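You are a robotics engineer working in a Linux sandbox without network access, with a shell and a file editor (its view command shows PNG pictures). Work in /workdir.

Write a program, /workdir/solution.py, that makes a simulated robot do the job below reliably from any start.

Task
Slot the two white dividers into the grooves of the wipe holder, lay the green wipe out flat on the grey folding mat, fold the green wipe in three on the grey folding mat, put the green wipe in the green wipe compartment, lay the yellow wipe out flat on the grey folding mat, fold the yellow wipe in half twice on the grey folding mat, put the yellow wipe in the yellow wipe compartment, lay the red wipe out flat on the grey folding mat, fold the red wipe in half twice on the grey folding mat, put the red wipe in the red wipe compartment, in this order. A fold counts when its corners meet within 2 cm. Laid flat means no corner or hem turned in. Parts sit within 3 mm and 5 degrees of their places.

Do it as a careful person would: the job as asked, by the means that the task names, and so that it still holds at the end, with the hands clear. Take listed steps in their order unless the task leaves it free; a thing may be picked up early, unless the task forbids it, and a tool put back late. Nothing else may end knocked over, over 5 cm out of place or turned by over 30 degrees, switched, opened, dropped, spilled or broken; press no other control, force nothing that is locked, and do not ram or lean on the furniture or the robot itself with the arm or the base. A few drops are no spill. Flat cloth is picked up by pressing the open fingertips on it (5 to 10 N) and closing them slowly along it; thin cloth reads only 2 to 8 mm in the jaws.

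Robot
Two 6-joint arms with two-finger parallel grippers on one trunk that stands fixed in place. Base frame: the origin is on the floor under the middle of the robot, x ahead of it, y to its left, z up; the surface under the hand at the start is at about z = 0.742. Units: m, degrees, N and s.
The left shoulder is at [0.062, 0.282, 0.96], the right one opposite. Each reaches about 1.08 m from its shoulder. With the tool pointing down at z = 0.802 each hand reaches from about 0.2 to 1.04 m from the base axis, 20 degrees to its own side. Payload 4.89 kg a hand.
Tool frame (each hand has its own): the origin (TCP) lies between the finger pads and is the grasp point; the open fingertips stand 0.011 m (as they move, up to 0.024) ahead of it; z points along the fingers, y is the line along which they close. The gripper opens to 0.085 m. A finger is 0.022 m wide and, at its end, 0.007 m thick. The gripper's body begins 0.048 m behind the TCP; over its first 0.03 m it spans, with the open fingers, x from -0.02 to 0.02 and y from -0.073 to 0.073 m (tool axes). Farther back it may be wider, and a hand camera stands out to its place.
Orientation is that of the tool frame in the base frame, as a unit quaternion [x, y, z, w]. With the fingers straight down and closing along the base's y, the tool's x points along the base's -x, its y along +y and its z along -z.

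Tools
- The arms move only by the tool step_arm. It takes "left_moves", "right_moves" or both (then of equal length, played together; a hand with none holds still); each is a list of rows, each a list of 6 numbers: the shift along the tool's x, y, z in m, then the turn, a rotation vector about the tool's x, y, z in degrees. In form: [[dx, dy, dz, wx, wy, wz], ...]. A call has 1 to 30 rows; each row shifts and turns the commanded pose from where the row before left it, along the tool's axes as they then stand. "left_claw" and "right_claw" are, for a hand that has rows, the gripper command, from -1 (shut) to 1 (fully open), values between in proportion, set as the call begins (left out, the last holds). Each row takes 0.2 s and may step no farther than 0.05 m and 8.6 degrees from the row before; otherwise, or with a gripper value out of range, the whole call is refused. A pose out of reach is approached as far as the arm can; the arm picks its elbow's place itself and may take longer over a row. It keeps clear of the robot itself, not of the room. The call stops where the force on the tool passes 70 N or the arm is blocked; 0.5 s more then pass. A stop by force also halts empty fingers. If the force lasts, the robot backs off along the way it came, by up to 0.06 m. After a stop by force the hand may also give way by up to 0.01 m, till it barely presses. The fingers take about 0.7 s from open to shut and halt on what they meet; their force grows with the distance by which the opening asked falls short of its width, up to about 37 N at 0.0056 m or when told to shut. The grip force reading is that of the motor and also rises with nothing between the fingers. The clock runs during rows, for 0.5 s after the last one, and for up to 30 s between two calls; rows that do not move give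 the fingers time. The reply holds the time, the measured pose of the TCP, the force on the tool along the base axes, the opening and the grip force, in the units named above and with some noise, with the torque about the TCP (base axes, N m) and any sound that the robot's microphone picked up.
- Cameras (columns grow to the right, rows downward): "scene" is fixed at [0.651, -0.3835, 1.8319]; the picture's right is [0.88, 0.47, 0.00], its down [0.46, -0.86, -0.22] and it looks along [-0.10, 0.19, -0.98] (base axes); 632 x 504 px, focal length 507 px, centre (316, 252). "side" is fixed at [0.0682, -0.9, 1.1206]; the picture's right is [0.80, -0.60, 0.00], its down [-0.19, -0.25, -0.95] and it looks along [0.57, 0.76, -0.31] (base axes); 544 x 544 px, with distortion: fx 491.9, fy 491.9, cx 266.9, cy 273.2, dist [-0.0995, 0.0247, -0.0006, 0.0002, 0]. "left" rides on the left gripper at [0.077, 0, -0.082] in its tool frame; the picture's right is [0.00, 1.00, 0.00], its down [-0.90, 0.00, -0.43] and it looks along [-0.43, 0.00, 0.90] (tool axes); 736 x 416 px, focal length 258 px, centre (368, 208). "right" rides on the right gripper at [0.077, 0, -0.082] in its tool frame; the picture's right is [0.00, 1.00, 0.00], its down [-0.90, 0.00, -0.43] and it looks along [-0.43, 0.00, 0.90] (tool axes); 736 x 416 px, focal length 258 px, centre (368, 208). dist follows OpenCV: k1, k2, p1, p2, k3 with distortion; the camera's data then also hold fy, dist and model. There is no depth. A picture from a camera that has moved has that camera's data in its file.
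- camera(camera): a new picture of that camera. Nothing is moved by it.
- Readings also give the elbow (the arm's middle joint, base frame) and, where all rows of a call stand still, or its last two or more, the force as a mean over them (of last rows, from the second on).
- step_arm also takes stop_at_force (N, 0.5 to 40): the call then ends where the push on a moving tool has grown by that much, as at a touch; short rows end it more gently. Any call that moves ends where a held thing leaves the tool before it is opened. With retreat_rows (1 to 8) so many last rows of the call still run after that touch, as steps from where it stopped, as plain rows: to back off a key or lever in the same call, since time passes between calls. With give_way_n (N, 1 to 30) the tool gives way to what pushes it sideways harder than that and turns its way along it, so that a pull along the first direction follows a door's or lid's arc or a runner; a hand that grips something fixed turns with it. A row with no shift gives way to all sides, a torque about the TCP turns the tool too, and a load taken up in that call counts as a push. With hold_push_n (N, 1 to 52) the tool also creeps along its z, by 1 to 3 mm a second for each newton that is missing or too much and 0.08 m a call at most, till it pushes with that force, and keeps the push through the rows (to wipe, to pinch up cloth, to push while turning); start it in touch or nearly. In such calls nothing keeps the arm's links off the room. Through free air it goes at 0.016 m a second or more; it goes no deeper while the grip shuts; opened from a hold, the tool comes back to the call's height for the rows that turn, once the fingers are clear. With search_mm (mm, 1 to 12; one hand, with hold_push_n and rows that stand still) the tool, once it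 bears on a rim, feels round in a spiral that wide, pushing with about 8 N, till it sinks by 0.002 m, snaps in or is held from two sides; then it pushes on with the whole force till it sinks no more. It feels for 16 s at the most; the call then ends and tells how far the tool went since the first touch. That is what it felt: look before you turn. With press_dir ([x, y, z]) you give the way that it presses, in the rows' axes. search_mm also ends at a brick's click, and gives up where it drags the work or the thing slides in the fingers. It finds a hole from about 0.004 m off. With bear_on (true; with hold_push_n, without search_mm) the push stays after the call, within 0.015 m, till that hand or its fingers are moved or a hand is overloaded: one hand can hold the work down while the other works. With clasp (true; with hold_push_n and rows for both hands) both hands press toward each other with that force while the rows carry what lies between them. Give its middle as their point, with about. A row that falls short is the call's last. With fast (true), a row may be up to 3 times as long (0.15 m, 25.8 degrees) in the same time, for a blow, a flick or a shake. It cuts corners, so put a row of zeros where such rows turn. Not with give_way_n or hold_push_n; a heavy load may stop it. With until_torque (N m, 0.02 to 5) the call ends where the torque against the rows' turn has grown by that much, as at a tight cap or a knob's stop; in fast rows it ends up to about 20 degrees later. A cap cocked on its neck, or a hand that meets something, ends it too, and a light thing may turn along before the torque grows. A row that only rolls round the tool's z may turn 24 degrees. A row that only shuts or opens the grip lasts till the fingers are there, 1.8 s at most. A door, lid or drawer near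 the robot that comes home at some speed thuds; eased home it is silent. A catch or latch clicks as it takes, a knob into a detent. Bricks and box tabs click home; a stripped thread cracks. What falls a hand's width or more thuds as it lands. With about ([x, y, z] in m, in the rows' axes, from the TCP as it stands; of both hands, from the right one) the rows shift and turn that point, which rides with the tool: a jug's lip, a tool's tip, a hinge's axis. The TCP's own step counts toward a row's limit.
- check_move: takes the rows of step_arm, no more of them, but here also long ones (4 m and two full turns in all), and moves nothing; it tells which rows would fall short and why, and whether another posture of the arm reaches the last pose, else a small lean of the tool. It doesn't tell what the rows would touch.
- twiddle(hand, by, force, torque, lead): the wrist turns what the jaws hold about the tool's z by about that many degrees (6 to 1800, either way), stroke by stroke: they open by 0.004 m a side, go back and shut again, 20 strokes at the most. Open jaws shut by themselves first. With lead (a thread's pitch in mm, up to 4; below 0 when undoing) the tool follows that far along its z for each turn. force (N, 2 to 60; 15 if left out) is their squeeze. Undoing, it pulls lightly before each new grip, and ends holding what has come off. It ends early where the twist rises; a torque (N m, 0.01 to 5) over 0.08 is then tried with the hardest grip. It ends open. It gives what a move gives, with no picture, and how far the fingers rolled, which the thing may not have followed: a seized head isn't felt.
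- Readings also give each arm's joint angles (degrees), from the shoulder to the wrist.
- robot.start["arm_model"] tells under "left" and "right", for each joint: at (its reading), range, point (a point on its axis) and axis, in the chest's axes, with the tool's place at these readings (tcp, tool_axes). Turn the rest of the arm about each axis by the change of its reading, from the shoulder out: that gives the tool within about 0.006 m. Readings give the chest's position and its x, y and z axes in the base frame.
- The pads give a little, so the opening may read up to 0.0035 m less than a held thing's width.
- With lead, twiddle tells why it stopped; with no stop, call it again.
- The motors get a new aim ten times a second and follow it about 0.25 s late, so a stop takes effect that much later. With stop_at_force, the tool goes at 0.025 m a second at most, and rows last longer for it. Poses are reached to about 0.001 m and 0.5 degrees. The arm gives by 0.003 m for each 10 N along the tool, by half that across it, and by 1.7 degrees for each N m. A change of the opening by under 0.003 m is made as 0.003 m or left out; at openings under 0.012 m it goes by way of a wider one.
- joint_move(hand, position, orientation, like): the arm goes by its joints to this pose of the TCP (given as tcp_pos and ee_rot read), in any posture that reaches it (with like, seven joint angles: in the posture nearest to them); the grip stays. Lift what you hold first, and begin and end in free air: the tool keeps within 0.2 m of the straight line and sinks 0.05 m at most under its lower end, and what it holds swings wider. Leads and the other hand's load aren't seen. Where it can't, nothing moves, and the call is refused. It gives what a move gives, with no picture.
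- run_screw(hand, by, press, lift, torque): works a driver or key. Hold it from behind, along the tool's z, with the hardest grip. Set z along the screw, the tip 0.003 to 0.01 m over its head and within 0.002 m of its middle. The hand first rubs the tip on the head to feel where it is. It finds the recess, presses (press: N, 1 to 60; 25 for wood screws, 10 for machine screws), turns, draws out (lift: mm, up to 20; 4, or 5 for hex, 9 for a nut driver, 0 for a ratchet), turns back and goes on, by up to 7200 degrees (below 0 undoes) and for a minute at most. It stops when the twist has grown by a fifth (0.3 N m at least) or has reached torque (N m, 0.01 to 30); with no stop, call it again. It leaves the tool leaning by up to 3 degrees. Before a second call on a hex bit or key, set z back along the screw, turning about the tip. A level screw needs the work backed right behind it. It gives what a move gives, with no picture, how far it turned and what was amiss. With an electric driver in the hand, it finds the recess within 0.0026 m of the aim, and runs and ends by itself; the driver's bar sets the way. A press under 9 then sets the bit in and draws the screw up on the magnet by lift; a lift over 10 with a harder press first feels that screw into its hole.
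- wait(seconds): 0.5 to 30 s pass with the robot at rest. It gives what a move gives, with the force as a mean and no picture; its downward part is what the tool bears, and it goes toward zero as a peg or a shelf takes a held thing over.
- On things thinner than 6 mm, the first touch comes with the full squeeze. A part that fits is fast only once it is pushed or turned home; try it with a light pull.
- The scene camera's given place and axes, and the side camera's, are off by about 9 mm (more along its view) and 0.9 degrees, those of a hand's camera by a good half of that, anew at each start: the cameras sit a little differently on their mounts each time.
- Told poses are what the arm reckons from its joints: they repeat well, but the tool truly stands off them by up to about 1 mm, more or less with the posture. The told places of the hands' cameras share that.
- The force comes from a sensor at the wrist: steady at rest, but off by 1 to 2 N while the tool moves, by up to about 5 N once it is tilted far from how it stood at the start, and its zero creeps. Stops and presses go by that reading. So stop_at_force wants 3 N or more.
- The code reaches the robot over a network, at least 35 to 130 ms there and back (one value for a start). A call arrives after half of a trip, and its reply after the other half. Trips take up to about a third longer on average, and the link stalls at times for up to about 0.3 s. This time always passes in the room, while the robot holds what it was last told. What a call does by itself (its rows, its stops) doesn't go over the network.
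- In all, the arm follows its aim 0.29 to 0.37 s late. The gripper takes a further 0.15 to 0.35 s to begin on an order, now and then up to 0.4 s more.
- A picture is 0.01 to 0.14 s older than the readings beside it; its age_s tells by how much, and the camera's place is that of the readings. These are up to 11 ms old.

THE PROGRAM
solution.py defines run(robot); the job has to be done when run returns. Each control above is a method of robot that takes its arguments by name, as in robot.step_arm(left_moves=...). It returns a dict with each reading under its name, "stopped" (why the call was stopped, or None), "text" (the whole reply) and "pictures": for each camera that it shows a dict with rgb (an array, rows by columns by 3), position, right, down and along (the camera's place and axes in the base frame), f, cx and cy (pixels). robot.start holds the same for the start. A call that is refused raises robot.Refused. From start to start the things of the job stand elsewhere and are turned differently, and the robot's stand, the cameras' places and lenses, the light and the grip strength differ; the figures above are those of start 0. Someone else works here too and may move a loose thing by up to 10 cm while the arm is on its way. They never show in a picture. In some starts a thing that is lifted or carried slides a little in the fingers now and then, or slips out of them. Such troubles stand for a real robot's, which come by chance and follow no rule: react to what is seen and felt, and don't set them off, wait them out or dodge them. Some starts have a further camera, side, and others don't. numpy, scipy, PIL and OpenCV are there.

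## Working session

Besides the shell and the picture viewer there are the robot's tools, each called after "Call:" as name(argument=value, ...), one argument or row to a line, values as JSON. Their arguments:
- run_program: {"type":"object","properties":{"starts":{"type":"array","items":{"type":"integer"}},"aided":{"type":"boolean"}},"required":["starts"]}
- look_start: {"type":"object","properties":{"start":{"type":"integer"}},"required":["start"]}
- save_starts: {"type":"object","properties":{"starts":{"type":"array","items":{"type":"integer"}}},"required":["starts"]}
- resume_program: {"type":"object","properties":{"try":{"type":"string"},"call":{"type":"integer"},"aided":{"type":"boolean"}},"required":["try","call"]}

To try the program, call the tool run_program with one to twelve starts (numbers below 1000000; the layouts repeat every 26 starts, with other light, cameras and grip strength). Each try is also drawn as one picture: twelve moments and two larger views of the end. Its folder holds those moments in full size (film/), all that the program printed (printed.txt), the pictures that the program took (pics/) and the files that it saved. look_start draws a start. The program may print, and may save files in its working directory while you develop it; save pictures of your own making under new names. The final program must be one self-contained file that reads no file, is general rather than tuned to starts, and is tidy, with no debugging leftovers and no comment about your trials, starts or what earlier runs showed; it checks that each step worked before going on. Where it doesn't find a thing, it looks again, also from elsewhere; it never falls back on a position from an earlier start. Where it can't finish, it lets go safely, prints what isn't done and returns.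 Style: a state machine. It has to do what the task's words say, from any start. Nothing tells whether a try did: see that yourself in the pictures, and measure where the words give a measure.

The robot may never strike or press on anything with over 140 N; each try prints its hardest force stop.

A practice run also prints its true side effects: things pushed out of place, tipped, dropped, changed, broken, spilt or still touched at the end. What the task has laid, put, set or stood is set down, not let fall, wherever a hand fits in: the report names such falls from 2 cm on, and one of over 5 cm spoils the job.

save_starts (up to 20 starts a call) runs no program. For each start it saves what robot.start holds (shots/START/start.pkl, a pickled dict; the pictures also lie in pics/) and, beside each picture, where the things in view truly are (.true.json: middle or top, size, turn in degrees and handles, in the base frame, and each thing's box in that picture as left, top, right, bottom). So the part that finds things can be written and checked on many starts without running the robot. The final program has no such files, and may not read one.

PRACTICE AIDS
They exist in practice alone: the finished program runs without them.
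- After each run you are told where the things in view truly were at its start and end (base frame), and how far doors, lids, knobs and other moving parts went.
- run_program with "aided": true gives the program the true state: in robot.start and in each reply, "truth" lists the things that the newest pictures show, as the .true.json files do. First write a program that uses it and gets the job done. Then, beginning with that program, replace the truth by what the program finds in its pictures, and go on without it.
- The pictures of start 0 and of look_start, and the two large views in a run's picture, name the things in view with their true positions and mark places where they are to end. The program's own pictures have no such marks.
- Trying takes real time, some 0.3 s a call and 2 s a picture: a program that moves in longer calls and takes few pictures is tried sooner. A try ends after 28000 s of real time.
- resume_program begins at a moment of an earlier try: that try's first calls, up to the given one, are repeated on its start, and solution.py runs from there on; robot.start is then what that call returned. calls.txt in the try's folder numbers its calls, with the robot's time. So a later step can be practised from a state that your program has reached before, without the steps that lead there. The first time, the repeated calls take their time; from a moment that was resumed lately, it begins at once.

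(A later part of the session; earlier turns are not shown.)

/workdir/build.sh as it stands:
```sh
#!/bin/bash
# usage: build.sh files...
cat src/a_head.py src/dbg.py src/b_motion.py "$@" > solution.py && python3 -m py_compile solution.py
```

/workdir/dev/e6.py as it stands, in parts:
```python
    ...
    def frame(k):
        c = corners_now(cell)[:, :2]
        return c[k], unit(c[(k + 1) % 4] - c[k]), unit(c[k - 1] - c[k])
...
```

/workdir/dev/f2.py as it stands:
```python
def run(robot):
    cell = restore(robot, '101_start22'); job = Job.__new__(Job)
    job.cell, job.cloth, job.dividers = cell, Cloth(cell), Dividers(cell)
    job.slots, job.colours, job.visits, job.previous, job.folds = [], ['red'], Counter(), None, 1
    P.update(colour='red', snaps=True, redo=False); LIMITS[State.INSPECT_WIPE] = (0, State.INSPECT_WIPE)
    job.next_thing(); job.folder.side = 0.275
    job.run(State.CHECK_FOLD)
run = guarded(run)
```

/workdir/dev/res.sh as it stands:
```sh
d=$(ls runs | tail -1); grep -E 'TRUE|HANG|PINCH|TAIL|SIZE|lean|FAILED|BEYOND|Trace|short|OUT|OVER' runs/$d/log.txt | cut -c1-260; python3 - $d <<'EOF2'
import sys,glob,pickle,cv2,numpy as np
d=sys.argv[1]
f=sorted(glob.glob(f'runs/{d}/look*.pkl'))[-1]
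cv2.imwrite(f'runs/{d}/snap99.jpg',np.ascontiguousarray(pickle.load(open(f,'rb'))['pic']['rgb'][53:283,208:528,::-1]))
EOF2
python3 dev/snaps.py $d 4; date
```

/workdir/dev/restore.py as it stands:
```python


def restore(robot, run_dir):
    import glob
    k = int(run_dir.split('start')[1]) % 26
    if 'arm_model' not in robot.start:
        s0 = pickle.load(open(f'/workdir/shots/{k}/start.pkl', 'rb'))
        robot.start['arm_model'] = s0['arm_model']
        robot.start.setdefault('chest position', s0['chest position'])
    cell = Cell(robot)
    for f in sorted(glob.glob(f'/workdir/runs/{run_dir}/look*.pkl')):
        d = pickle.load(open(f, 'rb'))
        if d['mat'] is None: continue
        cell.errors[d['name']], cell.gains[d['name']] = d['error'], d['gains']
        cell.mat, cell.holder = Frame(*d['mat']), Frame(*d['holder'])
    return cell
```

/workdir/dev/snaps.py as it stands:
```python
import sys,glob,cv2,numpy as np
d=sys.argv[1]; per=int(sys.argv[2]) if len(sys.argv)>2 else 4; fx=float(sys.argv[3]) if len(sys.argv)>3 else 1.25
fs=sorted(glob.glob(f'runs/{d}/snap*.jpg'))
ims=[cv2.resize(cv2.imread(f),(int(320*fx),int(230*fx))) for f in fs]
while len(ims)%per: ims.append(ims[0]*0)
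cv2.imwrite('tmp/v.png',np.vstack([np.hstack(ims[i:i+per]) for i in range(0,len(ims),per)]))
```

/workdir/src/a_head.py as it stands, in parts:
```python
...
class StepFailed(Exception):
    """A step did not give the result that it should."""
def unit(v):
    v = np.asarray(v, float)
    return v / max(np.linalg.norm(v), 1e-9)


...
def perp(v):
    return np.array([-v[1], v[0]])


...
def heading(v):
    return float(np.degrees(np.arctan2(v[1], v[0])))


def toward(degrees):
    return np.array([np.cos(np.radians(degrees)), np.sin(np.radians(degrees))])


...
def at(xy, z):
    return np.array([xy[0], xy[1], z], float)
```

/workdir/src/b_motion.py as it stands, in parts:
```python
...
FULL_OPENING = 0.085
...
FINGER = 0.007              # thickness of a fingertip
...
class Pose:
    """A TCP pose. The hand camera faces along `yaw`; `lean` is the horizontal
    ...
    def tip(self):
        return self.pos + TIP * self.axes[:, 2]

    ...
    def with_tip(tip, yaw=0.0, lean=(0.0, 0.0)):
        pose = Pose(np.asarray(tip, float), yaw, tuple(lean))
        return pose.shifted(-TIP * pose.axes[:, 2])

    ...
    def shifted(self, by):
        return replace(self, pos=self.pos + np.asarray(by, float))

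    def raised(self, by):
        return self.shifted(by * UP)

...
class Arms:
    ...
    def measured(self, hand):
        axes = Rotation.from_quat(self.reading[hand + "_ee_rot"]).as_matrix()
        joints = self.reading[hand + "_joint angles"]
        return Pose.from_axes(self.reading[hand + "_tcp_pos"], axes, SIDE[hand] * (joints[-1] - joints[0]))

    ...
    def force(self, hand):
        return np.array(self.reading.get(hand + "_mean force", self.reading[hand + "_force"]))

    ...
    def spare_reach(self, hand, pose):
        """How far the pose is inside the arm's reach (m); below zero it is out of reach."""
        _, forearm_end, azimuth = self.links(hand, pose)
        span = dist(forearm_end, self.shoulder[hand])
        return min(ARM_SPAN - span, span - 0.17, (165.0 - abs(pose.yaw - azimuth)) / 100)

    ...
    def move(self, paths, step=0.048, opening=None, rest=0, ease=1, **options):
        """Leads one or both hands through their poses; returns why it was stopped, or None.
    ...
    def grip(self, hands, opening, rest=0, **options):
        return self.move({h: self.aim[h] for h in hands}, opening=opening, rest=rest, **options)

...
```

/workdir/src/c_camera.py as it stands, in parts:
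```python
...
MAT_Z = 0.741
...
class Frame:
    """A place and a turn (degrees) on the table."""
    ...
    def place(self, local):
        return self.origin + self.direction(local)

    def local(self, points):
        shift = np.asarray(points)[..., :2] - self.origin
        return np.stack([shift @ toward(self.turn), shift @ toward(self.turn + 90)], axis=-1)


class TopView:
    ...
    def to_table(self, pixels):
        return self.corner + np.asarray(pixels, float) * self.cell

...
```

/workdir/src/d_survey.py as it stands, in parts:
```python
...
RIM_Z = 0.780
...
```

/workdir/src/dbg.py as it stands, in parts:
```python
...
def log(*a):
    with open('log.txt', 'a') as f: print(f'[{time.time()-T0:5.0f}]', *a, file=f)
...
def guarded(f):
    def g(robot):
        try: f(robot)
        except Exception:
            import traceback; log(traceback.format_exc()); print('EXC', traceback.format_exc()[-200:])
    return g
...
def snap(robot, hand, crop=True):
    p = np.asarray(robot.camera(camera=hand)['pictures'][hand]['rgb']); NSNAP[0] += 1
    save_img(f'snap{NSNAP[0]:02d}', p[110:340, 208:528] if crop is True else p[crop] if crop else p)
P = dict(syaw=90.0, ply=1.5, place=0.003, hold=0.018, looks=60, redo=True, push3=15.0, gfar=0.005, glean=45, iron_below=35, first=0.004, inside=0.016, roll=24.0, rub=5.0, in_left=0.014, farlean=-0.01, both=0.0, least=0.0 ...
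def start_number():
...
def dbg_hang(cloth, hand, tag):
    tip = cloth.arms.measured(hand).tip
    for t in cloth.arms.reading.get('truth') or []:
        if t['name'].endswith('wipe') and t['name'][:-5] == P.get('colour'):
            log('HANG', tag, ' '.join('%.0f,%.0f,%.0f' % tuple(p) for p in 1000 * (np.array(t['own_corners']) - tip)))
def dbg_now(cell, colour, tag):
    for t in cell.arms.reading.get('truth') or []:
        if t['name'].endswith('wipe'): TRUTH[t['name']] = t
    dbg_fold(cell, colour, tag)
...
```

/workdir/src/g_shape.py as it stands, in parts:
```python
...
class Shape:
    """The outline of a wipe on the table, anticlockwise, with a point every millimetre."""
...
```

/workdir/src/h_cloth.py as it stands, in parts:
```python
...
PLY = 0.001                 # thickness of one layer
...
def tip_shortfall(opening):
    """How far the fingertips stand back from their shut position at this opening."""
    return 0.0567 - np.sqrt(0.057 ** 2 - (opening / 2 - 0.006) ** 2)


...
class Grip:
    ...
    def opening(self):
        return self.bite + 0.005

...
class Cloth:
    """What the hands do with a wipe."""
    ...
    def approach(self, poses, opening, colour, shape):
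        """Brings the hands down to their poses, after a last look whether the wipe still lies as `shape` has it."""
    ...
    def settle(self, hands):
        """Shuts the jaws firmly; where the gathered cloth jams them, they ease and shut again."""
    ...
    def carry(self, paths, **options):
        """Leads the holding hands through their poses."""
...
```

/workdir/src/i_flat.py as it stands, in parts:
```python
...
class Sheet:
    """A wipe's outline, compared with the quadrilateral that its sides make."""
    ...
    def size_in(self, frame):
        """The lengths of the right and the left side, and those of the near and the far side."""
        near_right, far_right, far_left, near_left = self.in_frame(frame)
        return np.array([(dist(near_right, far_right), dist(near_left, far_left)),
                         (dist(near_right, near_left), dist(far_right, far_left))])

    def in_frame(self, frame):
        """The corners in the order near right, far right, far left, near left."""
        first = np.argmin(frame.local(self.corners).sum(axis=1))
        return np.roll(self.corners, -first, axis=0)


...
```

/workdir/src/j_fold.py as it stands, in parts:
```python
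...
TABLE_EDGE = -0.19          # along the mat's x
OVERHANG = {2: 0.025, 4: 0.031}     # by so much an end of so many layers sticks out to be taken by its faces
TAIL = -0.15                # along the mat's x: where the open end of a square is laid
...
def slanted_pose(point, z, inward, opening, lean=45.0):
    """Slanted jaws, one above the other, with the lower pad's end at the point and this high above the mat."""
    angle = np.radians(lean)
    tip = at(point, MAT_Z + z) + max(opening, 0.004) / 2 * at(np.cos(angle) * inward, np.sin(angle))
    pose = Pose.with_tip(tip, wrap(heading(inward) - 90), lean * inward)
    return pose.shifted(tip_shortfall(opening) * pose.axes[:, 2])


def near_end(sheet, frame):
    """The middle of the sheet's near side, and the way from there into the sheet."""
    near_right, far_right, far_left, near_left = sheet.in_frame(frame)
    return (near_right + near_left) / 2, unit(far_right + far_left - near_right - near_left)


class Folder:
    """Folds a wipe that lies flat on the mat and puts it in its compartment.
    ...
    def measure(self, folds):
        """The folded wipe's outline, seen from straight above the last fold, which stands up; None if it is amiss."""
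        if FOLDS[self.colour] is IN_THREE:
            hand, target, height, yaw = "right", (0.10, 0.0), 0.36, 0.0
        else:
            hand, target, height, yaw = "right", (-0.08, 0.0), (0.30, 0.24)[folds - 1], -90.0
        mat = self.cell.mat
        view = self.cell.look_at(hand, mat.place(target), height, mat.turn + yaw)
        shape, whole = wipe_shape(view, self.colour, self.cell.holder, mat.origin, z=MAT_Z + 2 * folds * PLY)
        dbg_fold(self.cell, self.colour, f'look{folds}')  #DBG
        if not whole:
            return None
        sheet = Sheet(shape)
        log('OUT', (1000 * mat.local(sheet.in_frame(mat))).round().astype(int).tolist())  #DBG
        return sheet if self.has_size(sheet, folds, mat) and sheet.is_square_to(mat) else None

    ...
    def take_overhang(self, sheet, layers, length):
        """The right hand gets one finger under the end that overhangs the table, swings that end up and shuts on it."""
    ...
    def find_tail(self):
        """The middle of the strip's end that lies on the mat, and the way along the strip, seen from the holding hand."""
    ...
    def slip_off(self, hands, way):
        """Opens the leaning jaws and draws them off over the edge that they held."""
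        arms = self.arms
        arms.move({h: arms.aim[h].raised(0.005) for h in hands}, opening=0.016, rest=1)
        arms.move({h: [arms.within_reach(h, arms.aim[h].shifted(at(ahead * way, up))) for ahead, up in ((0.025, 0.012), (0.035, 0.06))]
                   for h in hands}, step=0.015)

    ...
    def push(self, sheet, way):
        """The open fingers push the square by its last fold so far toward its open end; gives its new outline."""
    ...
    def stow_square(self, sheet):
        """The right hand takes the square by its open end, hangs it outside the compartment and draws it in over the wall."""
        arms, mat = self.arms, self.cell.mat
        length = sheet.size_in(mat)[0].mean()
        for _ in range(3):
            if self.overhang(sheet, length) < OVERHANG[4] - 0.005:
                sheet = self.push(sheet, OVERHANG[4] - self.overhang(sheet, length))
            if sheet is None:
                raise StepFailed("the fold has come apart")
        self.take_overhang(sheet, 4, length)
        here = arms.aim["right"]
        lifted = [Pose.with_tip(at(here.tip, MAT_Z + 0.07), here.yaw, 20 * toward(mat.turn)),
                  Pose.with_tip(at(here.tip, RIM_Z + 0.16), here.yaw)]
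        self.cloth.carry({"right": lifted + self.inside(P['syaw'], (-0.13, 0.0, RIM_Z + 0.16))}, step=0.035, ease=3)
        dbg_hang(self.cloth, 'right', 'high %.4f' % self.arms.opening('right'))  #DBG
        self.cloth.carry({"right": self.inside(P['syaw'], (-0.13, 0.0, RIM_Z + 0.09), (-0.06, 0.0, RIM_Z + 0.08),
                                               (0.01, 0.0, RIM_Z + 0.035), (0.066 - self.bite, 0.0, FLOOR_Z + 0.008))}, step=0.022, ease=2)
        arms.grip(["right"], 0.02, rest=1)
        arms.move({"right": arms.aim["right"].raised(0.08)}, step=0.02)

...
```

View /workdir/tmp/v.png

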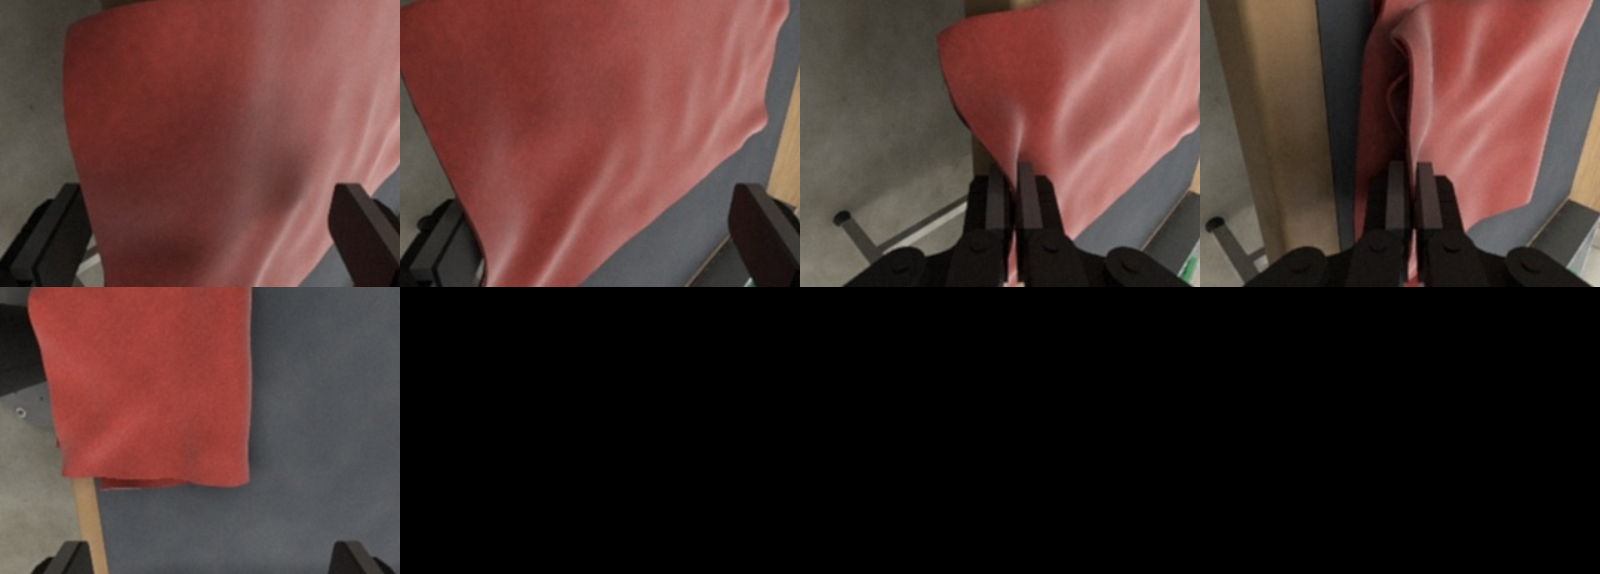

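```bash
cd /workdir; python3 -c "
import pickle; print(pickle.load(open('shots/22/start.pkl','rb'))['pictures'].keys())"; cat > dev/f3.py <<'EOF'
def run(robot):
    cell = restore(robot, '099_start22'); arms = cell.arms; cloth = Cloth(cell); mat = cell.mat
    P.update(colour='red')
    folder = Folder(cell, cloth, 'red'); sheet = folder.measure(1)
    end, inward = near_end(sheet, mat)
    brink = end + (TABLE_EDGE - mat.local(end)[0]) * inward + V['aside'] * perp(inward)
    def pose(out, z, opening): return slanted_pose(brink - out * inward, z, inward, opening, V['lean'])
    def note(tag):
        dbg_now(cell, 'red', tag + ' o%.4f' % arms.opening('right')); snap(robot, 'right', (slice(150, 345), slice(232, 504)))
    o = V['open']
    cloth.approach({'right': pose(0.033, -0.012, o)}, o, 'red', sheet.shape)
    for out, z in V['path']:
        arms.move({'right': pose(out, z, o)}, step=0.009, rest=1); note(f'{out} {z}')
    for o in V['stages']:
        arms.move({'right': pose(out, z, o)}, opening=o, rest=2); note('close')
    p = lambda x, z, lean: Pose.with_tip(at(mat.place((x, V['aside'])), MAT_Z + z), mat.turn - 90, lean * toward(mat.turn))
    cloth.carry({'right': [p(TABLE_EDGE, 0.09, 20.0), p(-0.225, 0.30, 0.0), p(-0.225, 0.30, 0.0)]}, step=0.035, ease=3)
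    dbg_hang(cloth, 'right', 'high %.4f' % arms.opening('right'))
run = guarded(run)
V = dict(aside=0.0, lean=45.0, open=0.085, path=[(0.005, -0.044), (0.005, -0.031), (0.007, -0.025), (0.010, -0.014), (0.005, 0.001)], stages=[0.05, 0.028, 0.014, 0.0])
EOF
./build.sh src/[c-k]_*.py dev/restore.py dev/f3.py
```

```text
dict_keys(['scene', 'right', 'left', 'side'])
```

Call:
resume_program(
  try="099_start22",
  call=81,
  aided=true,
)

```text
start 22: the program ran to its end; ended at 159 s after 24 calls; force stops 0; side effects: wp red is still touched; picture: runs/106_start22/film.png
truly, at the start (base frame, m): white divider middle [0.701, -0.365, 0.78], turned -90.0 degrees; white divider middle [0.745, -0.365, 0.78], turned -90.0 degrees; green wipe middle [0.773, 0.044, 0.754], its own corners [[0.785, 0.085, 0.741], [0.719, 0.136, 0.751], [0.746, -0.054, 0.741], [0.843, -0.058, 0.743]], 34% lying open; grey folding mat top [0.488, -0.005, 0.741], turned -90.0 degrees; green wipe compartment top [0.594, -0.373, 0.744], turned -90.0 degrees; yellow wipe middle [0.43, 0.308, 0.756], its own corners [[0.41, 0.272, 0.741], [0.478, 0.209, 0.756], [0.455, 0.411, 0.741], [0.35, 0.363, 0.742]], 28% lying open; yellow wipe compartment top [0.432, -0.287, 0.744], turned -90.0 degrees; red wipe middle [0.723, 0.383, 0.755], its own corners [[0.694, 0.367, 0.741], [0.645, 0.306, 0.748], [0.828, 0.4, 0.741], [0.799, 0.49, 0.742]], 35% lying open; red wipe compartment top [0.432, -0.459, 0.744], turned -90.0 degrees
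truly, at the end (base frame, m): white divider middle [0.701, -0.365, 0.78], turned -90.0 degrees; white divider middle [0.745, -0.365, 0.78], turned -90.0 degrees; green wipe middle [0.773, 0.044, 0.754], its own corners [[0.785, 0.085, 0.741], [0.719, 0.136, 0.751], [0.746, -0.054, 0.741], [0.843, -0.058, 0.743]], 34% lying open; grey folding mat top [0.488, -0.005, 0.741], turned -90.0 degrees; green wipe compartment top [0.594, -0.373, 0.744], turned -90.0 degrees; yellow wipe middle [0.43, 0.308, 0.756], its own corners [[0.41, 0.272, 0.741], [0.478, 0.209, 0.755], [0.455, 0.411, 0.741], [0.35, 0.363, 0.742]], 28% lying open; yellow wipe compartment top [0.432, -0.287, 0.744], turned -90.0 degrees; red wipe middle [0.268, 0.0, 0.918], its own corners [[0.255, -0.069, 1.059], [0.265, -0.047, 0.785], [0.258, -0.042, 0.766], [0.237, -0.058, 1.042]], 11% lying open; red wipe compartment top [0.432, -0.459, 0.744], turned -90.0 degrees
```

```bash
cd /workdir; bash dev/res.sh; python3 dev/snaps.py $(ls runs | tail -1) 5 1.1
```

```text
[    3] TRUE look1 r 0.52 -215,-51,3 62,-53,7 63,-56,2 -213,-50,-9 max2d 3 3d 12
[    3] OUT [[-208, -56], [62, -59], [61, 81], [-213, 84]]
[    3] SIZE 1 [[-6.0, -3.0], [1.0, 1.0]] miss [2. 4. 3. 9.] dent [1. 1. 1. 3.]
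[    6] TRUE 0.005 -0.044 o0.0853 r 0.52 -215,-51,3 62,-53,7 63,-56,2 -213,-50,-9 max2d 3 3d 12
[    8] TRUE 0.005 -0.031 o0.0853 r 0.52 -215,-51,3 62,-53,7 63,-56,2 -213,-50,-9 max2d 3 3d 12
[   11] TRUE 0.007 -0.025 o0.0853 r 0.52 -215,-51,3 62,-53,7 63,-56,2 -213,-50,-9 max2d 3 3d 12
[   15] TRUE 0.01 -0.014 o0.0853 r 0.52 -215,-52,5 62,-53,7 63,-56,2 -214,-50,-8 max2d 3 3d 13
[   18] TRUE 0.005 0.001 o0.0853 r 0.52 -214,-52,10 62,-53,7 63,-56,2 -215,-50,1 max2d 3 3d 9
[   22] TRUE close o0.0504 r 0.52 -215,-51,8 62,-53,7 63,-56,2 -215,-48,0 max2d 3 3d 9
[   26] TRUE close o0.0283 r 0.52 -215,-51,8 62,-53,7 63,-56,2 -214,-47,0 max2d 4 3d 9
[   29] TRUE close o0.0145 r 0.52 -215,-51,8 62,-53,7 63,-56,2 -214,-47,1 max2d 4 3d 8
[   34] TRUE close o0.0023 r 0.5 -222,-48,3 55,-56,7 61,-56,2 -215,-44,-9 max2d 8 3d 14
[   46] HANG high 0.0023 -7,-65,18 8,-44,-256 1,-38,-275 -23,-56,1
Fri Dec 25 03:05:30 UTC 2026
```

View /workdir/tmp/v.png

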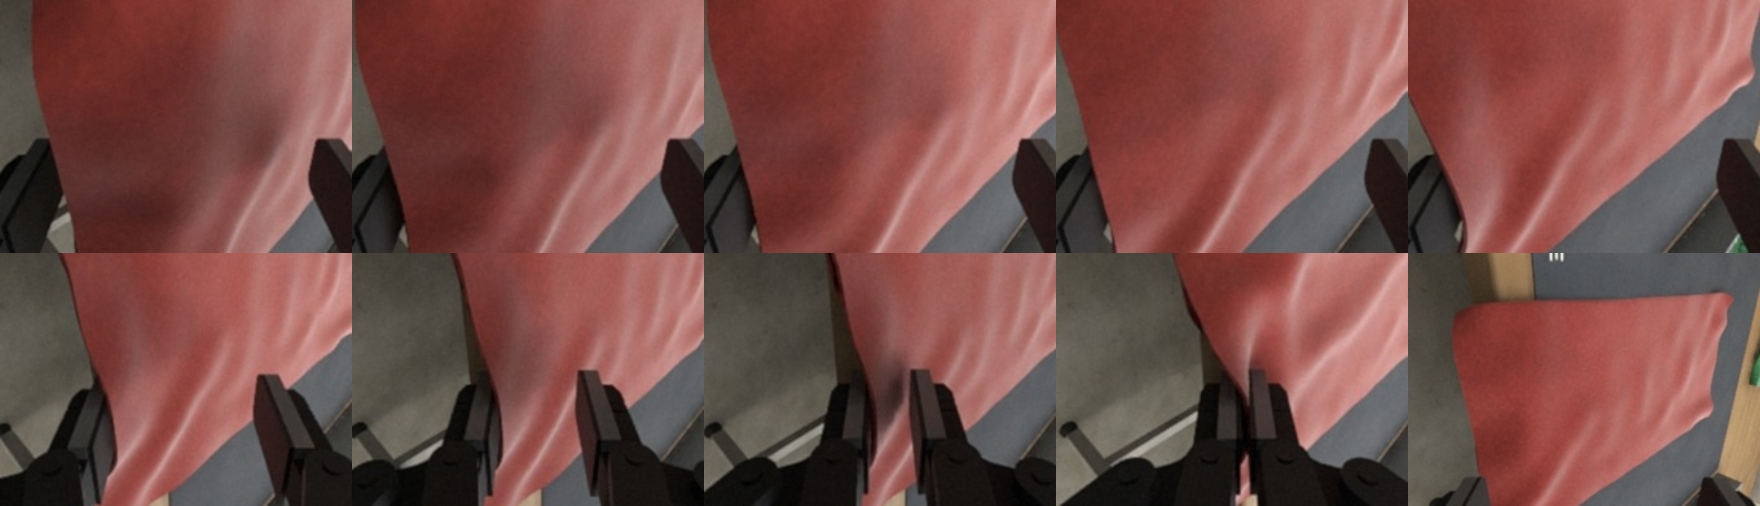

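```bash
cd /workdir; python3 - <<'EOF'
s=open('dev/f3.py').read()
s=s.replace("""    p = lambda x""","""    arms.grip(['right'], 0.0, rest=1); note('shut')
    p = lambda x""")
s=s.replace("path=[(0.005, -0.044), (0.005, -0.031), (0.007, -0.025), (0.010, -0.014), (0.005, 0.001)], stages=[0.05, 0.028, 0.014, 0.0]","path=[(0.005, -0.044), (0.005, -0.031), (0.009, -0.014), (0.006, 0.002)], stages=[0.05, 0.024]")
open('dev/f3.py','w').write(s)
EOF
./build.sh src/[c-k]_*.py dev/restore.py dev/f3.py
```

```text
(no output)
```

Call:
resume_program(
  try="099_start22",
  call=81,
  aided=true,
)

```text
start 22: the program ran to its end; ended at 157 s after 20 calls; force stops 0; side effects: wp red is still touched; picture: runs/107_start22/film.png
truly, at the start (base frame, m): white divider middle [0.701, -0.365, 0.78], turned -90.0 degrees; white divider middle [0.745, -0.365, 0.78], turned -90.0 degrees; green wipe middle [0.773, 0.044, 0.754], its own corners [[0.785, 0.085, 0.741], [0.719, 0.136, 0.751], [0.746, -0.054, 0.741], [0.843, -0.058, 0.743]], 34% lying open; grey folding mat top [0.488, -0.005, 0.741], turned -90.0 degrees; green wipe compartment top [0.594, -0.373, 0.744], turned -90.0 degrees; yellow wipe middle [0.43, 0.308, 0.756], its own corners [[0.41, 0.272, 0.741], [0.478, 0.209, 0.756], [0.455, 0.411, 0.741], [0.35, 0.363, 0.742]], 28% lying open; yellow wipe compartment top [0.432, -0.287, 0.744], turned -90.0 degrees; red wipe middle [0.723, 0.383, 0.755], its own corners [[0.694, 0.367, 0.741], [0.645, 0.306, 0.748], [0.828, 0.4, 0.741], [0.799, 0.49, 0.742]], 35% lying open; red wipe compartment top [0.432, -0.459, 0.744], turned -90.0 degrees
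truly, at the end (base frame, m): white divider middle [0.701, -0.365, 0.78], turned -90.0 degrees; white divider middle [0.745, -0.365, 0.78], turned -90.0 degrees; green wipe middle [0.773, 0.044, 0.754], its own corners [[0.785, 0.085, 0.741], [0.719, 0.136, 0.751], [0.746, -0.054, 0.741], [0.843, -0.058, 0.743]], 34% lying open; grey folding mat top [0.488, -0.005, 0.741], turned -90.0 degrees; green wipe compartment top [0.594, -0.373, 0.744], turned -90.0 degrees; yellow wipe middle [0.43, 0.308, 0.756], its own corners [[0.41, 0.272, 0.741], [0.478, 0.209, 0.755], [0.455, 0.411, 0.741], [0.35, 0.363, 0.742]], 28% lying open; yellow wipe compartment top [0.432, -0.287, 0.744], turned -90.0 degrees; red wipe middle [0.263, -0.005, 0.926], its own corners [[0.249, -0.069, 1.059], [0.264, -0.066, 0.786], [0.261, -0.058, 0.787], [0.224, -0.039, 1.045]], 8% lying open; red wipe compartment top [0.432, -0.459, 0.744], turned -90.0 degrees
```

```bash
cd /workdir; bash dev/res.sh; python3 dev/snaps.py $(ls runs | tail -1) 4 1.1
```

```text
[    3] TRUE look1 r 0.52 -215,-51,3 62,-53,7 63,-56,2 -213,-50,-9 max2d 3 3d 12
[    3] OUT [[-208, -56], [62, -59], [61, 81], [-213, 84]]
[    3] SIZE 1 [[-6.0, -3.0], [1.0, 1.0]] miss [2. 4. 3. 9.] dent [1. 1. 1. 3.]
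[    8] TRUE 0.005 -0.044 o0.0853 r 0.52 -215,-51,3 62,-53,7 63,-56,2 -213,-50,-9 max2d 3 3d 12
[   11] TRUE 0.005 -0.031 o0.0853 r 0.52 -215,-51,3 62,-53,7 63,-56,2 -213,-50,-9 max2d 3 3d 12
[   15] TRUE 0.009 -0.014 o0.0853 r 0.52 -215,-51,4 62,-53,7 63,-56,2 -214,-50,-8 max2d 3 3d 12
[   20] TRUE 0.006 0.002 o0.0853 r 0.52 -214,-52,11 62,-53,7 63,-56,2 -215,-50,1 max2d 3 3d 10
[   25] TRUE close o0.0504 r 0.52 -215,-51,7 62,-53,7 63,-56,2 -215,-48,-1 max2d 3 3d 9
[   30] TRUE close o0.0244 r 0.52 -215,-51,8 62,-53,7 63,-56,2 -214,-48,0 max2d 3 3d 9
[   36] TRUE shut o0.0027 r 0.51 -215,-49,14 60,-54,6 61,-57,2 -213,-36,-1 max2d 13 3d 20
[   54] HANG high 0.0027 -15,-65,18 3,-62,-255 1,-55,-254 -39,-35,4
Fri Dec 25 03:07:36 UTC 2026
```

```bash
cd /workdir; cat > dev/f4.py <<'EOF'
def run(robot):
    cell = restore(robot, '101_start22'); arms = cell.arms; cloth = Cloth(cell); mat = cell.mat
    P.update(colour='red')
    folder = Folder(cell, cloth, 'red'); sheet = folder.measure(2)
    end, inward = near_end(sheet, mat)
    def note(tag):
        dbg_now(cell, 'red', tag + ' F%s z%.4f' % (arms.force('right'), arms.measured('right').tip[2])); snap(robot, 'right', (slice(110, 340), slice(208, 528)))
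    o = 0.06
    first = Pose.with_tip(at(end + 0.05 * inward, MAT_Z + 0.007 - tip_shortfall(o)), heading(inward))
    cloth.approach({'right': first}, o, 'red', sheet.shape)
    arms.grip(['right'], None, rest=2, hold_push_n=V['push']); note('pressed')
    for k in range(2):
        arms.move({'right': arms.aim['right'].shifted(at(-0.026 * inward, 0))}, step=0.009, hold_push_n=V['push']); note('drag')
    arms.move({'right': arms.aim['right'].raised(0.05)}, step=0.02); note('up')
    folder.measure(2)
run = guarded(run)
V = dict(push=3.0)
EOF
./build.sh src/[c-k]_*.py dev/restore.py dev/f4.py
```

```text
(no output)
```

Call:
resume_program(
  try="101_start22",
  call=104,
  aided=true,
)

```text
start 22: the program ran to its end; ended at 185 s after 16 calls; force stops 0; side effects: none; picture: runs/108_start22/film.png
truly, at the start (base frame, m): white divider middle [0.701, -0.365, 0.78], turned -90.0 degrees; white divider middle [0.745, -0.365, 0.78], turned -90.0 degrees; green wipe middle [0.773, 0.044, 0.754], its own corners [[0.785, 0.085, 0.741], [0.719, 0.136, 0.751], [0.746, -0.054, 0.741], [0.843, -0.058, 0.743]], 34% lying open; grey folding mat top [0.488, -0.005, 0.741], turned -90.0 degrees; green wipe compartment top [0.594, -0.373, 0.744], turned -90.0 degrees; yellow wipe middle [0.43, 0.308, 0.756], its own corners [[0.41, 0.272, 0.741], [0.478, 0.209, 0.756], [0.455, 0.411, 0.741], [0.35, 0.363, 0.742]], 28% lying open; yellow wipe compartment top [0.432, -0.287, 0.744], turned -90.0 degrees; red wipe middle [0.723, 0.383, 0.755], its own corners [[0.694, 0.367, 0.741], [0.645, 0.306, 0.748], [0.828, 0.4, 0.741], [0.799, 0.49, 0.742]], 35% lying open; red wipe compartment top [0.432, -0.459, 0.744], turned -90.0 degrees
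truly, at the end (base frame, m): white divider middle [0.701, -0.365, 0.78], turned -90.0 degrees; white divider middle [0.745, -0.365, 0.78], turned -90.0 degrees; green wipe middle [0.773, 0.044, 0.754], its own corners [[0.785, 0.085, 0.741], [0.719, 0.136, 0.751], [0.746, -0.054, 0.741], [0.843, -0.058, 0.743]], 34% lying open; grey folding mat top [0.488, -0.005, 0.741], turned -90.0 degrees; green wipe compartment top [0.594, -0.373, 0.744], turned -90.0 degrees; yellow wipe middle [0.43, 0.308, 0.756], its own corners [[0.41, 0.272, 0.741], [0.478, 0.209, 0.755], [0.455, 0.411, 0.741], [0.35, 0.363, 0.742]], 28% lying open; yellow wipe compartment top [0.432, -0.287, 0.744], turned -90.0 degrees; red wipe middle [0.367, 0.001, 0.748], its own corners [[0.274, -0.06, 0.735], [0.333, -0.066, 0.745], [0.322, -0.062, 0.743], [0.3, -0.063, 0.741]], 29% lying open; red wipe compartment top [0.432, -0.459, 0.744], turned -90.0 degrees
```

```bash
cd /workdir; bash dev/res.sh; python3 dev/snaps.py $(ls runs | tail -1) 5 1.0
```

```text
[    3] TRUE look2 r 0.25 -163,-58,20 -155,-62,1 -160,-58,4 -162,-57,10 max2d 9 3d 21
[    3] OUT [[-170, -61], [-27, -68], [-23, 76], [-169, 79]]
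[    3] SIZE 2 [[4.0, 7.0], [1.0, 5.0]] miss [-0.  0.  1.  6.] dent [1. 1. 1. 0.]
[    9] TRUE pressed F[0.06 0.38 0.58] z0.7409 r 0.25 -159,-54,26 -155,-62,2 -160,-58,4 -162,-56,11 max2d 9 3d 26
[   13] TRUE drag F[1.8 0.4 2.7] z0.7409 r 0.27 -189,-56,11 -155,-62,4 -165,-58,3 -175,-57,7 max2d 35 3d 35
[   19] TRUE drag F[0.1 0.3 0.8] z0.7399 r 0.29 -214,-57,-7 -155,-62,4 -166,-58,2 -188,-58,0 max2d 33 3d 33
[   23] TRUE up F[-0.8  0.7 -0.4] z0.7892 r 0.29 -214,-56,-6 -155,-62,4 -166,-58,2 -188,-59,0 max2d 33 3d 33
[   26] TRUE look2 r 0.29 -214,-56,-6 -155,-62,4 -166,-58,2 -188,-59,0 max2d 33 3d 33
[   26] OUT [[-200, -55], [-58, -74], [-52, 83], [-215, 73]]
[   26] SIZE 2 [[5.0, 25.0], [-9.0, 19.0]] miss [11. -1.  5.  7.] dent [2. 2. 0. 2.]
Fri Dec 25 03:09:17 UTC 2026
```

```bash
cd /workdir; cat > tmp/scoop.py <<'EOF'
import glob,re,numpy as np
def parse(l):
    return np.array([[float(v) for v in p.split(',')] for p in re.findall(r'-?\d+,-?\d+,-?\d+',l)])
def spread(c,k): d=c[:,None,:k]-c[None,:,:k]; return np.linalg.norm(d,axis=-1).max()
rows=[]
for f in sorted(glob.glob('runs/0[89][0-9]_start*/log.txt')):
    last=None
    for l in open(f):
        if 'TRUE look2' in l: last=parse(l)
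        if 'TRUE STOWED' in l and ' g ' not in l and last is not None:
            c=parse(l); rows.append((f.split('/')[1],spread(last,2),spread(c,2),spread(last,3),spread(c,3))); last=None
r=np.array([x[1:] for x in rows]); print(len(r))
for lo,hi in((0,12),(12,16),(16,20.5),(20.5,40)):
    m=(r[:,0]>=lo)&(r[:,0]<hi); print(lo,hi,m.sum(),'after 2d',np.sort(r[m,1]).round().astype(int).tolist(),'3d',np.sort(r[m,3]).round().astype(int).tolist())
EOF
python3 tmp/scoop.py; sed -n '/def stow_square/,/def is_stowed/p' old/src_v9/j_fold.py
```

```text
35
0 12 6 after 2d [8, 12, 13, 14, 14, 16] 3d [10, 14, 16, 17, 18, 19]
12 16 3 after 2d [13, 22, 22] 3d [21, 25, 26]
16 20.5 7 after 2d [13, 13, 16, 18, 19, 32, 147] 3d [15, 16, 18, 23, 28, 36, 148]
20.5 40 16 after 2d [16, 17, 17, 18, 20, 22, 22, 23, 28, 29, 31, 33, 35, 48, 173, 209] 3d [16, 18, 18, 20, 21, 22, 22, 31, 31, 31, 32, 35, 43, 49, 173, 209]
    def stow_square(self, sheet):
        """The right hand takes the square by its last fold, hangs it outside the compartment and draws it in over the wall."""
        arms, opening = self.arms, 0.028
        _, far_right, far_left, _ = sheet.in_frame(self.cell.mat)
        nose, inward = (far_right + far_left) / 2, perp(unit(far_left - far_right))
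        self.cloth.approach({"right": scoop_pose(nose, inward, -0.008, opening)}, opening, self.colour, sheet.shape)
        arms.move({"right": scoop_pose(nose, inward, P['scoop'], opening)}, step=0.006)
        for opening in (0.018, 0.0):
            arms.move({"right": scoop_pose(nose, inward, P['scoop'], opening)}, opening=opening, rest=2)
        log('PINCH', arms.opening('right'))  #DBG
        self.cloth.settle(["right"])
        log('PINCH', arms.opening('right'))  #DBG
        dbg_now(self.cell, self.colour, 'pinched')  #DBG
        if arms.opening("right") < P['least4']:
            raise StepFailed("the fingers did not get around the fold")
        here = arms.aim["right"]
        lifted = [Pose.with_tip(at(here.tip[:2] + 0.02 * inward, MAT_Z + 0.06), here.yaw, 15 * inward),
                  Pose.with_tip(at(here.tip[:2] + 0.07 * inward, RIM_Z + 0.16), here.yaw)]
        self.cloth.carry({"right": lifted + self.inside(90.0, (-0.13, 0.0, RIM_Z + 0.16))}, step=0.035, ease=3)
        dbg_hang(self.cloth, 'right', 'high %.4f' % self.arms.opening('right'))  #DBG
        self.cloth.carry({"right": self.inside(90.0, (-0.13, 0.0, RIM_Z + 0.09), (-0.06, 0.0, RIM_Z + 0.08),
                                               (0.01, 0.0, RIM_Z + 0.035), (0.056, 0.0, FLOOR_Z + 0.008))}, step=0.022, ease=2)
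        arms.grip(["right"], 0.02, rest=1)
        arms.move({"right": arms.aim["right"].raised(0.08)}, step=0.02)

    def is_stowed(self):
```

```bash
cd /workdir; grep -n 'def scoop_pose' -A9 old/src_v9/j_fold.py; grep -n "scoop\|least4" old/src_v9/dbg.py | cut -c1-50; sed -n '/def overhang/,/def swing/p' src/j_fold.py
```

```text
17:def scoop_pose(nose, inward, depth, opening, lean=35.0):
18-    """Slanted jaws around a fold that stands up; the lower finger skims the mat, `depth` inside the fold's nose."""
19-    angle = np.radians(lean)
20-    tip = at(nose + depth * inward, MAT_Z + 0.0005 + FINGER * np.sin(angle))
21-    tip += max(opening, 0.004) / 2 * at(np.cos(angle) * inward, np.sin(angle))
22-    pose = Pose.with_tip(tip, wrap(heading(inward) - 90), lean * inward)
23-    return pose.shifted(tip_shortfall(opening) * pose.axes[:, 2])
24-
25-
26-class Folder:
47:P = dict(hold=0.018, looks=60, redo=True, push3
    def overhang(self, sheet, length):
        """How much of a wipe of this length is over the table's edge. What droops there looks shorter than it is."""
        near_right, far_right, far_left, near_left = self.cell.mat.local(sheet.in_frame(self.cell.mat))[:, 0]
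        seen = TABLE_EDGE - (near_right + near_left) / 2
        return float(np.clip(TABLE_EDGE - (far_right + far_left) / 2 + length, seen, seen + 0.4 * max(seen, 0.0)))

    def take_overhang(self, sheet, layers, length):
        """The right hand gets one finger under the end that overhangs the table, swings that end up and shuts on it."""
        arms, mat, overhang = self.arms, self.cell.mat, self.overhang(sheet, length)
        log('OVER', round(1000 * overhang))  #DBG
        if abs(overhang - OVERHANG[layers]) > 0.012:
            raise StepFailed("the wipe does not overhang the table as it should")
        end, inward = near_end(sheet, mat)
        brink, self.bite = end + (TABLE_EDGE - mat.local(end)[0]) * inward, 0.8 * overhang

        def pose(out, z, opening=FULL_OPENING):
            return slanted_pose(brink - max(out, 0.005) * inward, z, inward, opening)

        self.cloth.approach({"right": pose(overhang + 0.008, -0.012)}, FULL_OPENING, self.colour, sheet.shape)
        arms.move({"right": pose(0.0, -0.044)}, step=0.014, rest=1)
        if P['snaps']: snap(self.cell.robot, 'right')  #DBG
        arms.move({"right": [pose(out * overhang, max(z * overhang, -0.044)) for out, z in ((0.1, -1.35), (0.3, -1.07), (0.42, -0.6), (0.2, 0.04))]},
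                  step=0.009)
        if P['snaps']: snap(self.cell.robot, 'right')  #DBG
        for opening in (0.05, 0.028, 0.014, 0.0):
            arms.move({"right": pose(0.2 * overhang, 0.001, opening)}, opening=opening, rest=2)
        if P['snaps']: snap(self.cell.robot, 'right')  #DBG
        log('PINCH', layers, arms.opening('right'))  #DBG
        dbg_now(self.cell, self.colour, 'pinched')  #DBG
        if arms.opening("right") < (layers - P['ply']) * PLY:
            raise StepFailed("the fingers did not catch all layers")

    def fold_in_half_again(self, sheet):
        """The overhanging end is hung up, drawn over the mat and brought back onto the other end."""
        mat, arms = self.cell.mat, self.arms
        self.take_overhang(sheet, 2, self.side)

        def path(frame, *places):
            return {"right": [Pose.with_tip(at(frame.place((x, 0.0)), MAT_Z + z), frame.turn - 90, lean * toward(frame.turn))
                              for x, z, lean in places]}

        out, half = TABLE_EDGE - 0.035, self.side / 2
        self.cloth.carry(path(mat, (TABLE_EDGE, 0.09, 20.0), (out, 0.30, 0.0), (out, 0.30, 0.0)), step=0.035, ease=3)
        dbg_hang(self.cloth, 'right', 'high')  #DBG
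        self.cloth.carry(path(mat, (out, 0.19, 0.0), (-0.08, 0.12, 0.0), (TAIL + self.side - 0.045, 0.07, 0.0)), step=0.03, ease=3)
        tail = self.find_tail()
        self.cloth.carry(path(tail, (half + 0.04, 0.09, 0.0), (half, 0.10, 0.0), (half - 0.05, 0.08, 10.0), (0.045, 0.04, 30.0),
                              (self.bite + P['place'], 0.011, 45.0)), step=0.018, ease=2)
        dbg_now(self.cell, self.colour, 'placed')  #DBG
        if P['snaps']: snap(self.cell.robot, 'right')  #DBG
        self.slip_off(["right"], -toward(tail.turn))

    def find_tail(self):
        """The middle of the strip's end that lies on the mat, and the way along the strip, seen from the holding hand."""
        mat = self.cell.mat
        top = TopView(self.cell.look("right"), mat.place((TAIL, 0.0)), 0.16, MAT_Z + 2 * PLY)
        dbg_fold(self.cell, self.colour, 'laid')  #DBG
        mask = opened(wipe_mask(top, self.colour), 2) & (mat.local(top.grid)[..., 0] < TAIL + 0.10)
        found = outlines(mask)
        if not found or cv2.contourArea(found[0].astype(np.float32)) * CELL ** 2 < 0.006:
            raise StepFailed("the end of the wipe is not where it should be")
        end, inward = near_end(Sheet(Shape(top.to_table(found[0]))), mat)
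        log('TAIL', (1000 * mat.local(end)).round(), round(heading(inward), 1))  #DBG
        return Frame(end, heading(inward))

    def swing(self, way, *places):
```

```bash
cd /workdir; python3 - <<'EOF'
s=open('src/j_fold.py').read()
old=s[s.index("    def take_overhang(self, sheet, layers, length):"):s.index("    def find_tail(self):")]
new='''    def take_overhang(self, sheet, layers, length, end):
        """The right hand gets one finger under the end that overhangs the table, swings that end up and shuts on it."""
        arms, mat, overhang = self.arms, self.cell.mat, self.overhang(sheet, length)
        log('OVER', round(1000 * overhang))  #DBG
        if abs(overhang - OVERHANG[layers]) > 0.012:
            raise StepFailed("the wipe does not overhang the table as it should")
        _, inward = near_end(sheet, mat)
        brink, self.bite = end + (TABLE_EDGE - mat.local(end)[0]) * inward, 0.8 * overhang

        def pose(out, z, opening=FULL_OPENING):
            return slanted_pose(brink - max(out, 0.005) * inward, z, inward, opening)

        self.cloth.approach({"right": pose(overhang + 0.008, -0.012)}, FULL_OPENING, self.colour, sheet.shape)
        arms.move({"right": pose(0.0, -0.044)}, step=0.014, rest=1)
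        arms.move({"right": [pose(out * overhang, max(z * overhang, -0.044)) for out, z in ((0.1, -1.35), (0.38, -0.6), (0.25, 0.08))]},
                  step=0.009)
        for opening in (0.05, 0.024):
            arms.move({"right": pose(0.25 * overhang, 0.08 * overhang, opening)}, opening=opening, rest=2)
        if P['snaps']: snap(self.cell.robot, 'right')  #DBG
        arms.grip(["right"], 0.0, rest=1)
        if P['snaps']: snap(self.cell.robot, 'right')  #DBG
        log('PINCH', layers, arms.opening('right'))  #DBG
        dbg_now(self.cell, self.colour, 'pinched')  #DBG
        if arms.opening("right") < (layers - P['ply']) * PLY:
            raise StepFailed("the fingers did not catch all layers")

    def fold_in_half_again(self, sheet):
        """The overhanging end is hung up, drawn over the mat and brought back onto the other end."""
        mat, arms = self.cell.mat, self.arms
        near_right, far_right, far_left, near_left = sheet.in_frame(mat)
        near, far = (near_right, far_right) if self.hand_side > 0 else (near_left, far_left)      # the hems
        inside = self.hand_side * P['hem'] * perp(unit(far - near))
        self.take_overhang(sheet, 2, self.side, near + inside)

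        def path(frame, *places):
            return {"right": [Pose.with_tip(at(frame.place((x, 0.0)), MAT_Z + z), frame.turn - 90, lean * toward(frame.turn))
                              for x, z, lean in places]}

        out, half = TABLE_EDGE - 0.035, self.side / 2
        if P['book']:
            end = Frame(far + inside, heading(far - near))
            last = -self.bite - P['place']
            lean = next((lean for lean in range(45, 0, -5) if arms.spare_reach("right", path(end, (0.01, 0.02, -lean))["right"][0]) > 0.02), 0)
            log('lean', lean)  #DBG
            self.cloth.carry(path(end, (-half - 0.085, 0.055, 30.0), (-half - 0.04, 0.095, 10.0), (-half, 0.105, 0.0), (-half + 0.05, 0.085, -0.25 * lean),
                                  (-0.045, 0.04, -0.67 * lean), (last, 0.011, -lean)), step=0.018, ease=2)
            dbg_now(self.cell, self.colour, 'placed')  #DBG
            if P['snaps']: snap(self.cell.robot, 'right')  #DBG
            return self.slip_off(["right"], toward(end.turn))
        self.cloth.carry(path(mat, (TABLE_EDGE, 0.09, 20.0), (out, 0.30, 0.0), (out, 0.30, 0.0)), step=0.035, ease=3)
        dbg_hang(self.cloth, 'right', 'high')  #DBG
        self.cloth.carry(path(mat, (out, 0.19, 0.0), (-0.08, 0.12, 0.0), (TAIL + self.side - 0.045, 0.07, 0.0)), step=0.03, ease=3)
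        tail = self.find_tail()
        self.cloth.carry(path(tail, (half + 0.04, 0.09, 0.0), (half, 0.10, 0.0), (half - 0.05, 0.08, 10.0), (0.045, 0.04, 30.0),
                              (self.bite + P['place'], 0.011, 45.0)), step=0.018, ease=2)
        dbg_now(self.cell, self.colour, 'placed')  #DBG
        if P['snaps']: snap(self.cell.robot, 'right')  #DBG
        self.slip_off(["right"], -toward(tail.turn))

'''
s=s.replace(old,new)
s=s.replace('''        end, inward = near_end(Sheet(Shape(top.to_table(found[0]))), mat)
''','''        sheet = Sheet(Shape(top.to_table(found[0])))
        _, inward = near_end(sheet, mat)
        end = sheet.in_frame(mat)[0 if self.hand_side > 0 else 3] + self.hand_side * P['hem'] * perp(inward)
''')
s=s.replace('''hand, target, height, yaw = "right", (-0.08, 0.0), (0.30''','''hand, target, height, yaw = "right", (-0.02 if P['book'] and folds == 2 else -0.08, 0.0), (0.30''')
old=s[s.index("        length = sheet.size_in(mat)[0].mean()\n"):s.index("        here = arms.aim[\"right\"]\n        lifted")]
new='''        if P['nose']:
            self.take_nose(sheet)
        else:
            length = sheet.size_in(mat)[0].mean()
            for _ in range(3):
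                if self.overhang(sheet, length) < OVERHANG[4] - 0.005:
                    sheet = self.push(sheet, OVERHANG[4] - self.overhang(sheet, length))
                if sheet is None:
                    raise StepFailed("the fold has come apart")
            self.take_overhang(sheet, 4, length, near_end(sheet, mat)[0])
'''
s=s.replace(old,new)
s=s.replace('''    def stow_square(self, sheet):''','''    def take_nose(self, sheet):
        arms, (nose, inward), lean = self.arms, near_end(sheet, self.cell.mat), P['nlean']
        skim, self.bite = 0.0005 + FINGER * np.sin(np.radians(lean)), 0.010
        self.cloth.approach({"right": slanted_pose(nose - 0.008 * inward, skim, inward, 0.036, lean)}, 0.036, self.colour, sheet.shape)
        if P['snaps']: snap(self.cell.robot, 'right')  #DBG
        arms.move({"right": slanted_pose(nose + P['scoop'] * inward, skim, inward, 0.036, lean)}, step=0.006)
        if P['snaps']: snap(self.cell.robot, 'right')  #DBG
        arms.move({"right": slanted_pose(nose + P['scoop'] * inward, skim, inward, P['nmid'], lean)}, opening=P['nmid'], rest=2)
        if P['snaps']: snap(self.cell.robot, 'right')  #DBG
        arms.grip(["right"], 0.0, rest=1)
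        if P['snaps']: snap(self.cell.robot, 'right')  #DBG
        self.cloth.settle(["right"])
        log('PINCH', 'nose', arms.opening('right'))  #DBG
        dbg_now(self.cell, self.colour, 'pinched')  #DBG
        if arms.opening("right") < P['least4']:
            raise StepFailed("the fingers did not get around the fold")

    def stow_square(self, sheet):''')
s=s.replace('''Pose.with_tip(at(here.tip, MAT_Z + 0.07), here.yaw, 20 * toward(mat.turn)),
                  Pose.with_tip(at(here.tip, RIM_Z + 0.16), here.yaw)]''','''Pose.with_tip(at(here.tip[:2] + 0.02 * toward(mat.turn), MAT_Z + 0.06), here.yaw, 20 * toward(mat.turn)),
                  Pose.with_tip(at(here.tip[:2] + 0.06 * toward(mat.turn), RIM_Z + 0.16), here.yaw)]''')
open('src/j_fold.py','w').write(s)
s=open('src/dbg.py').read()
s=s.replace("syaw=90.0,","book=True, nose=True, hem=0.055, nlean=45.0, nmid=0.024, syaw=90.0,").replace("place=0.003","place=0.0")
open('src/dbg.py','w').write(s)
EOF
sed -i "s/LIMITS\[State.INSPECT_WIPE\] = (0, State.INSPECT_WIPE)/LIMITS[State.INSPECT_WIPE] = (0, State.INSPECT_WIPE); LIMITS[State.STOW] = (1, State.CHECK_FOLD)/" dev/f2.py; grep -c STOW dev/f2.py
./build.sh src/[c-k]_*.py dev/restore.py dev/f2.py
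```

```text
1
```

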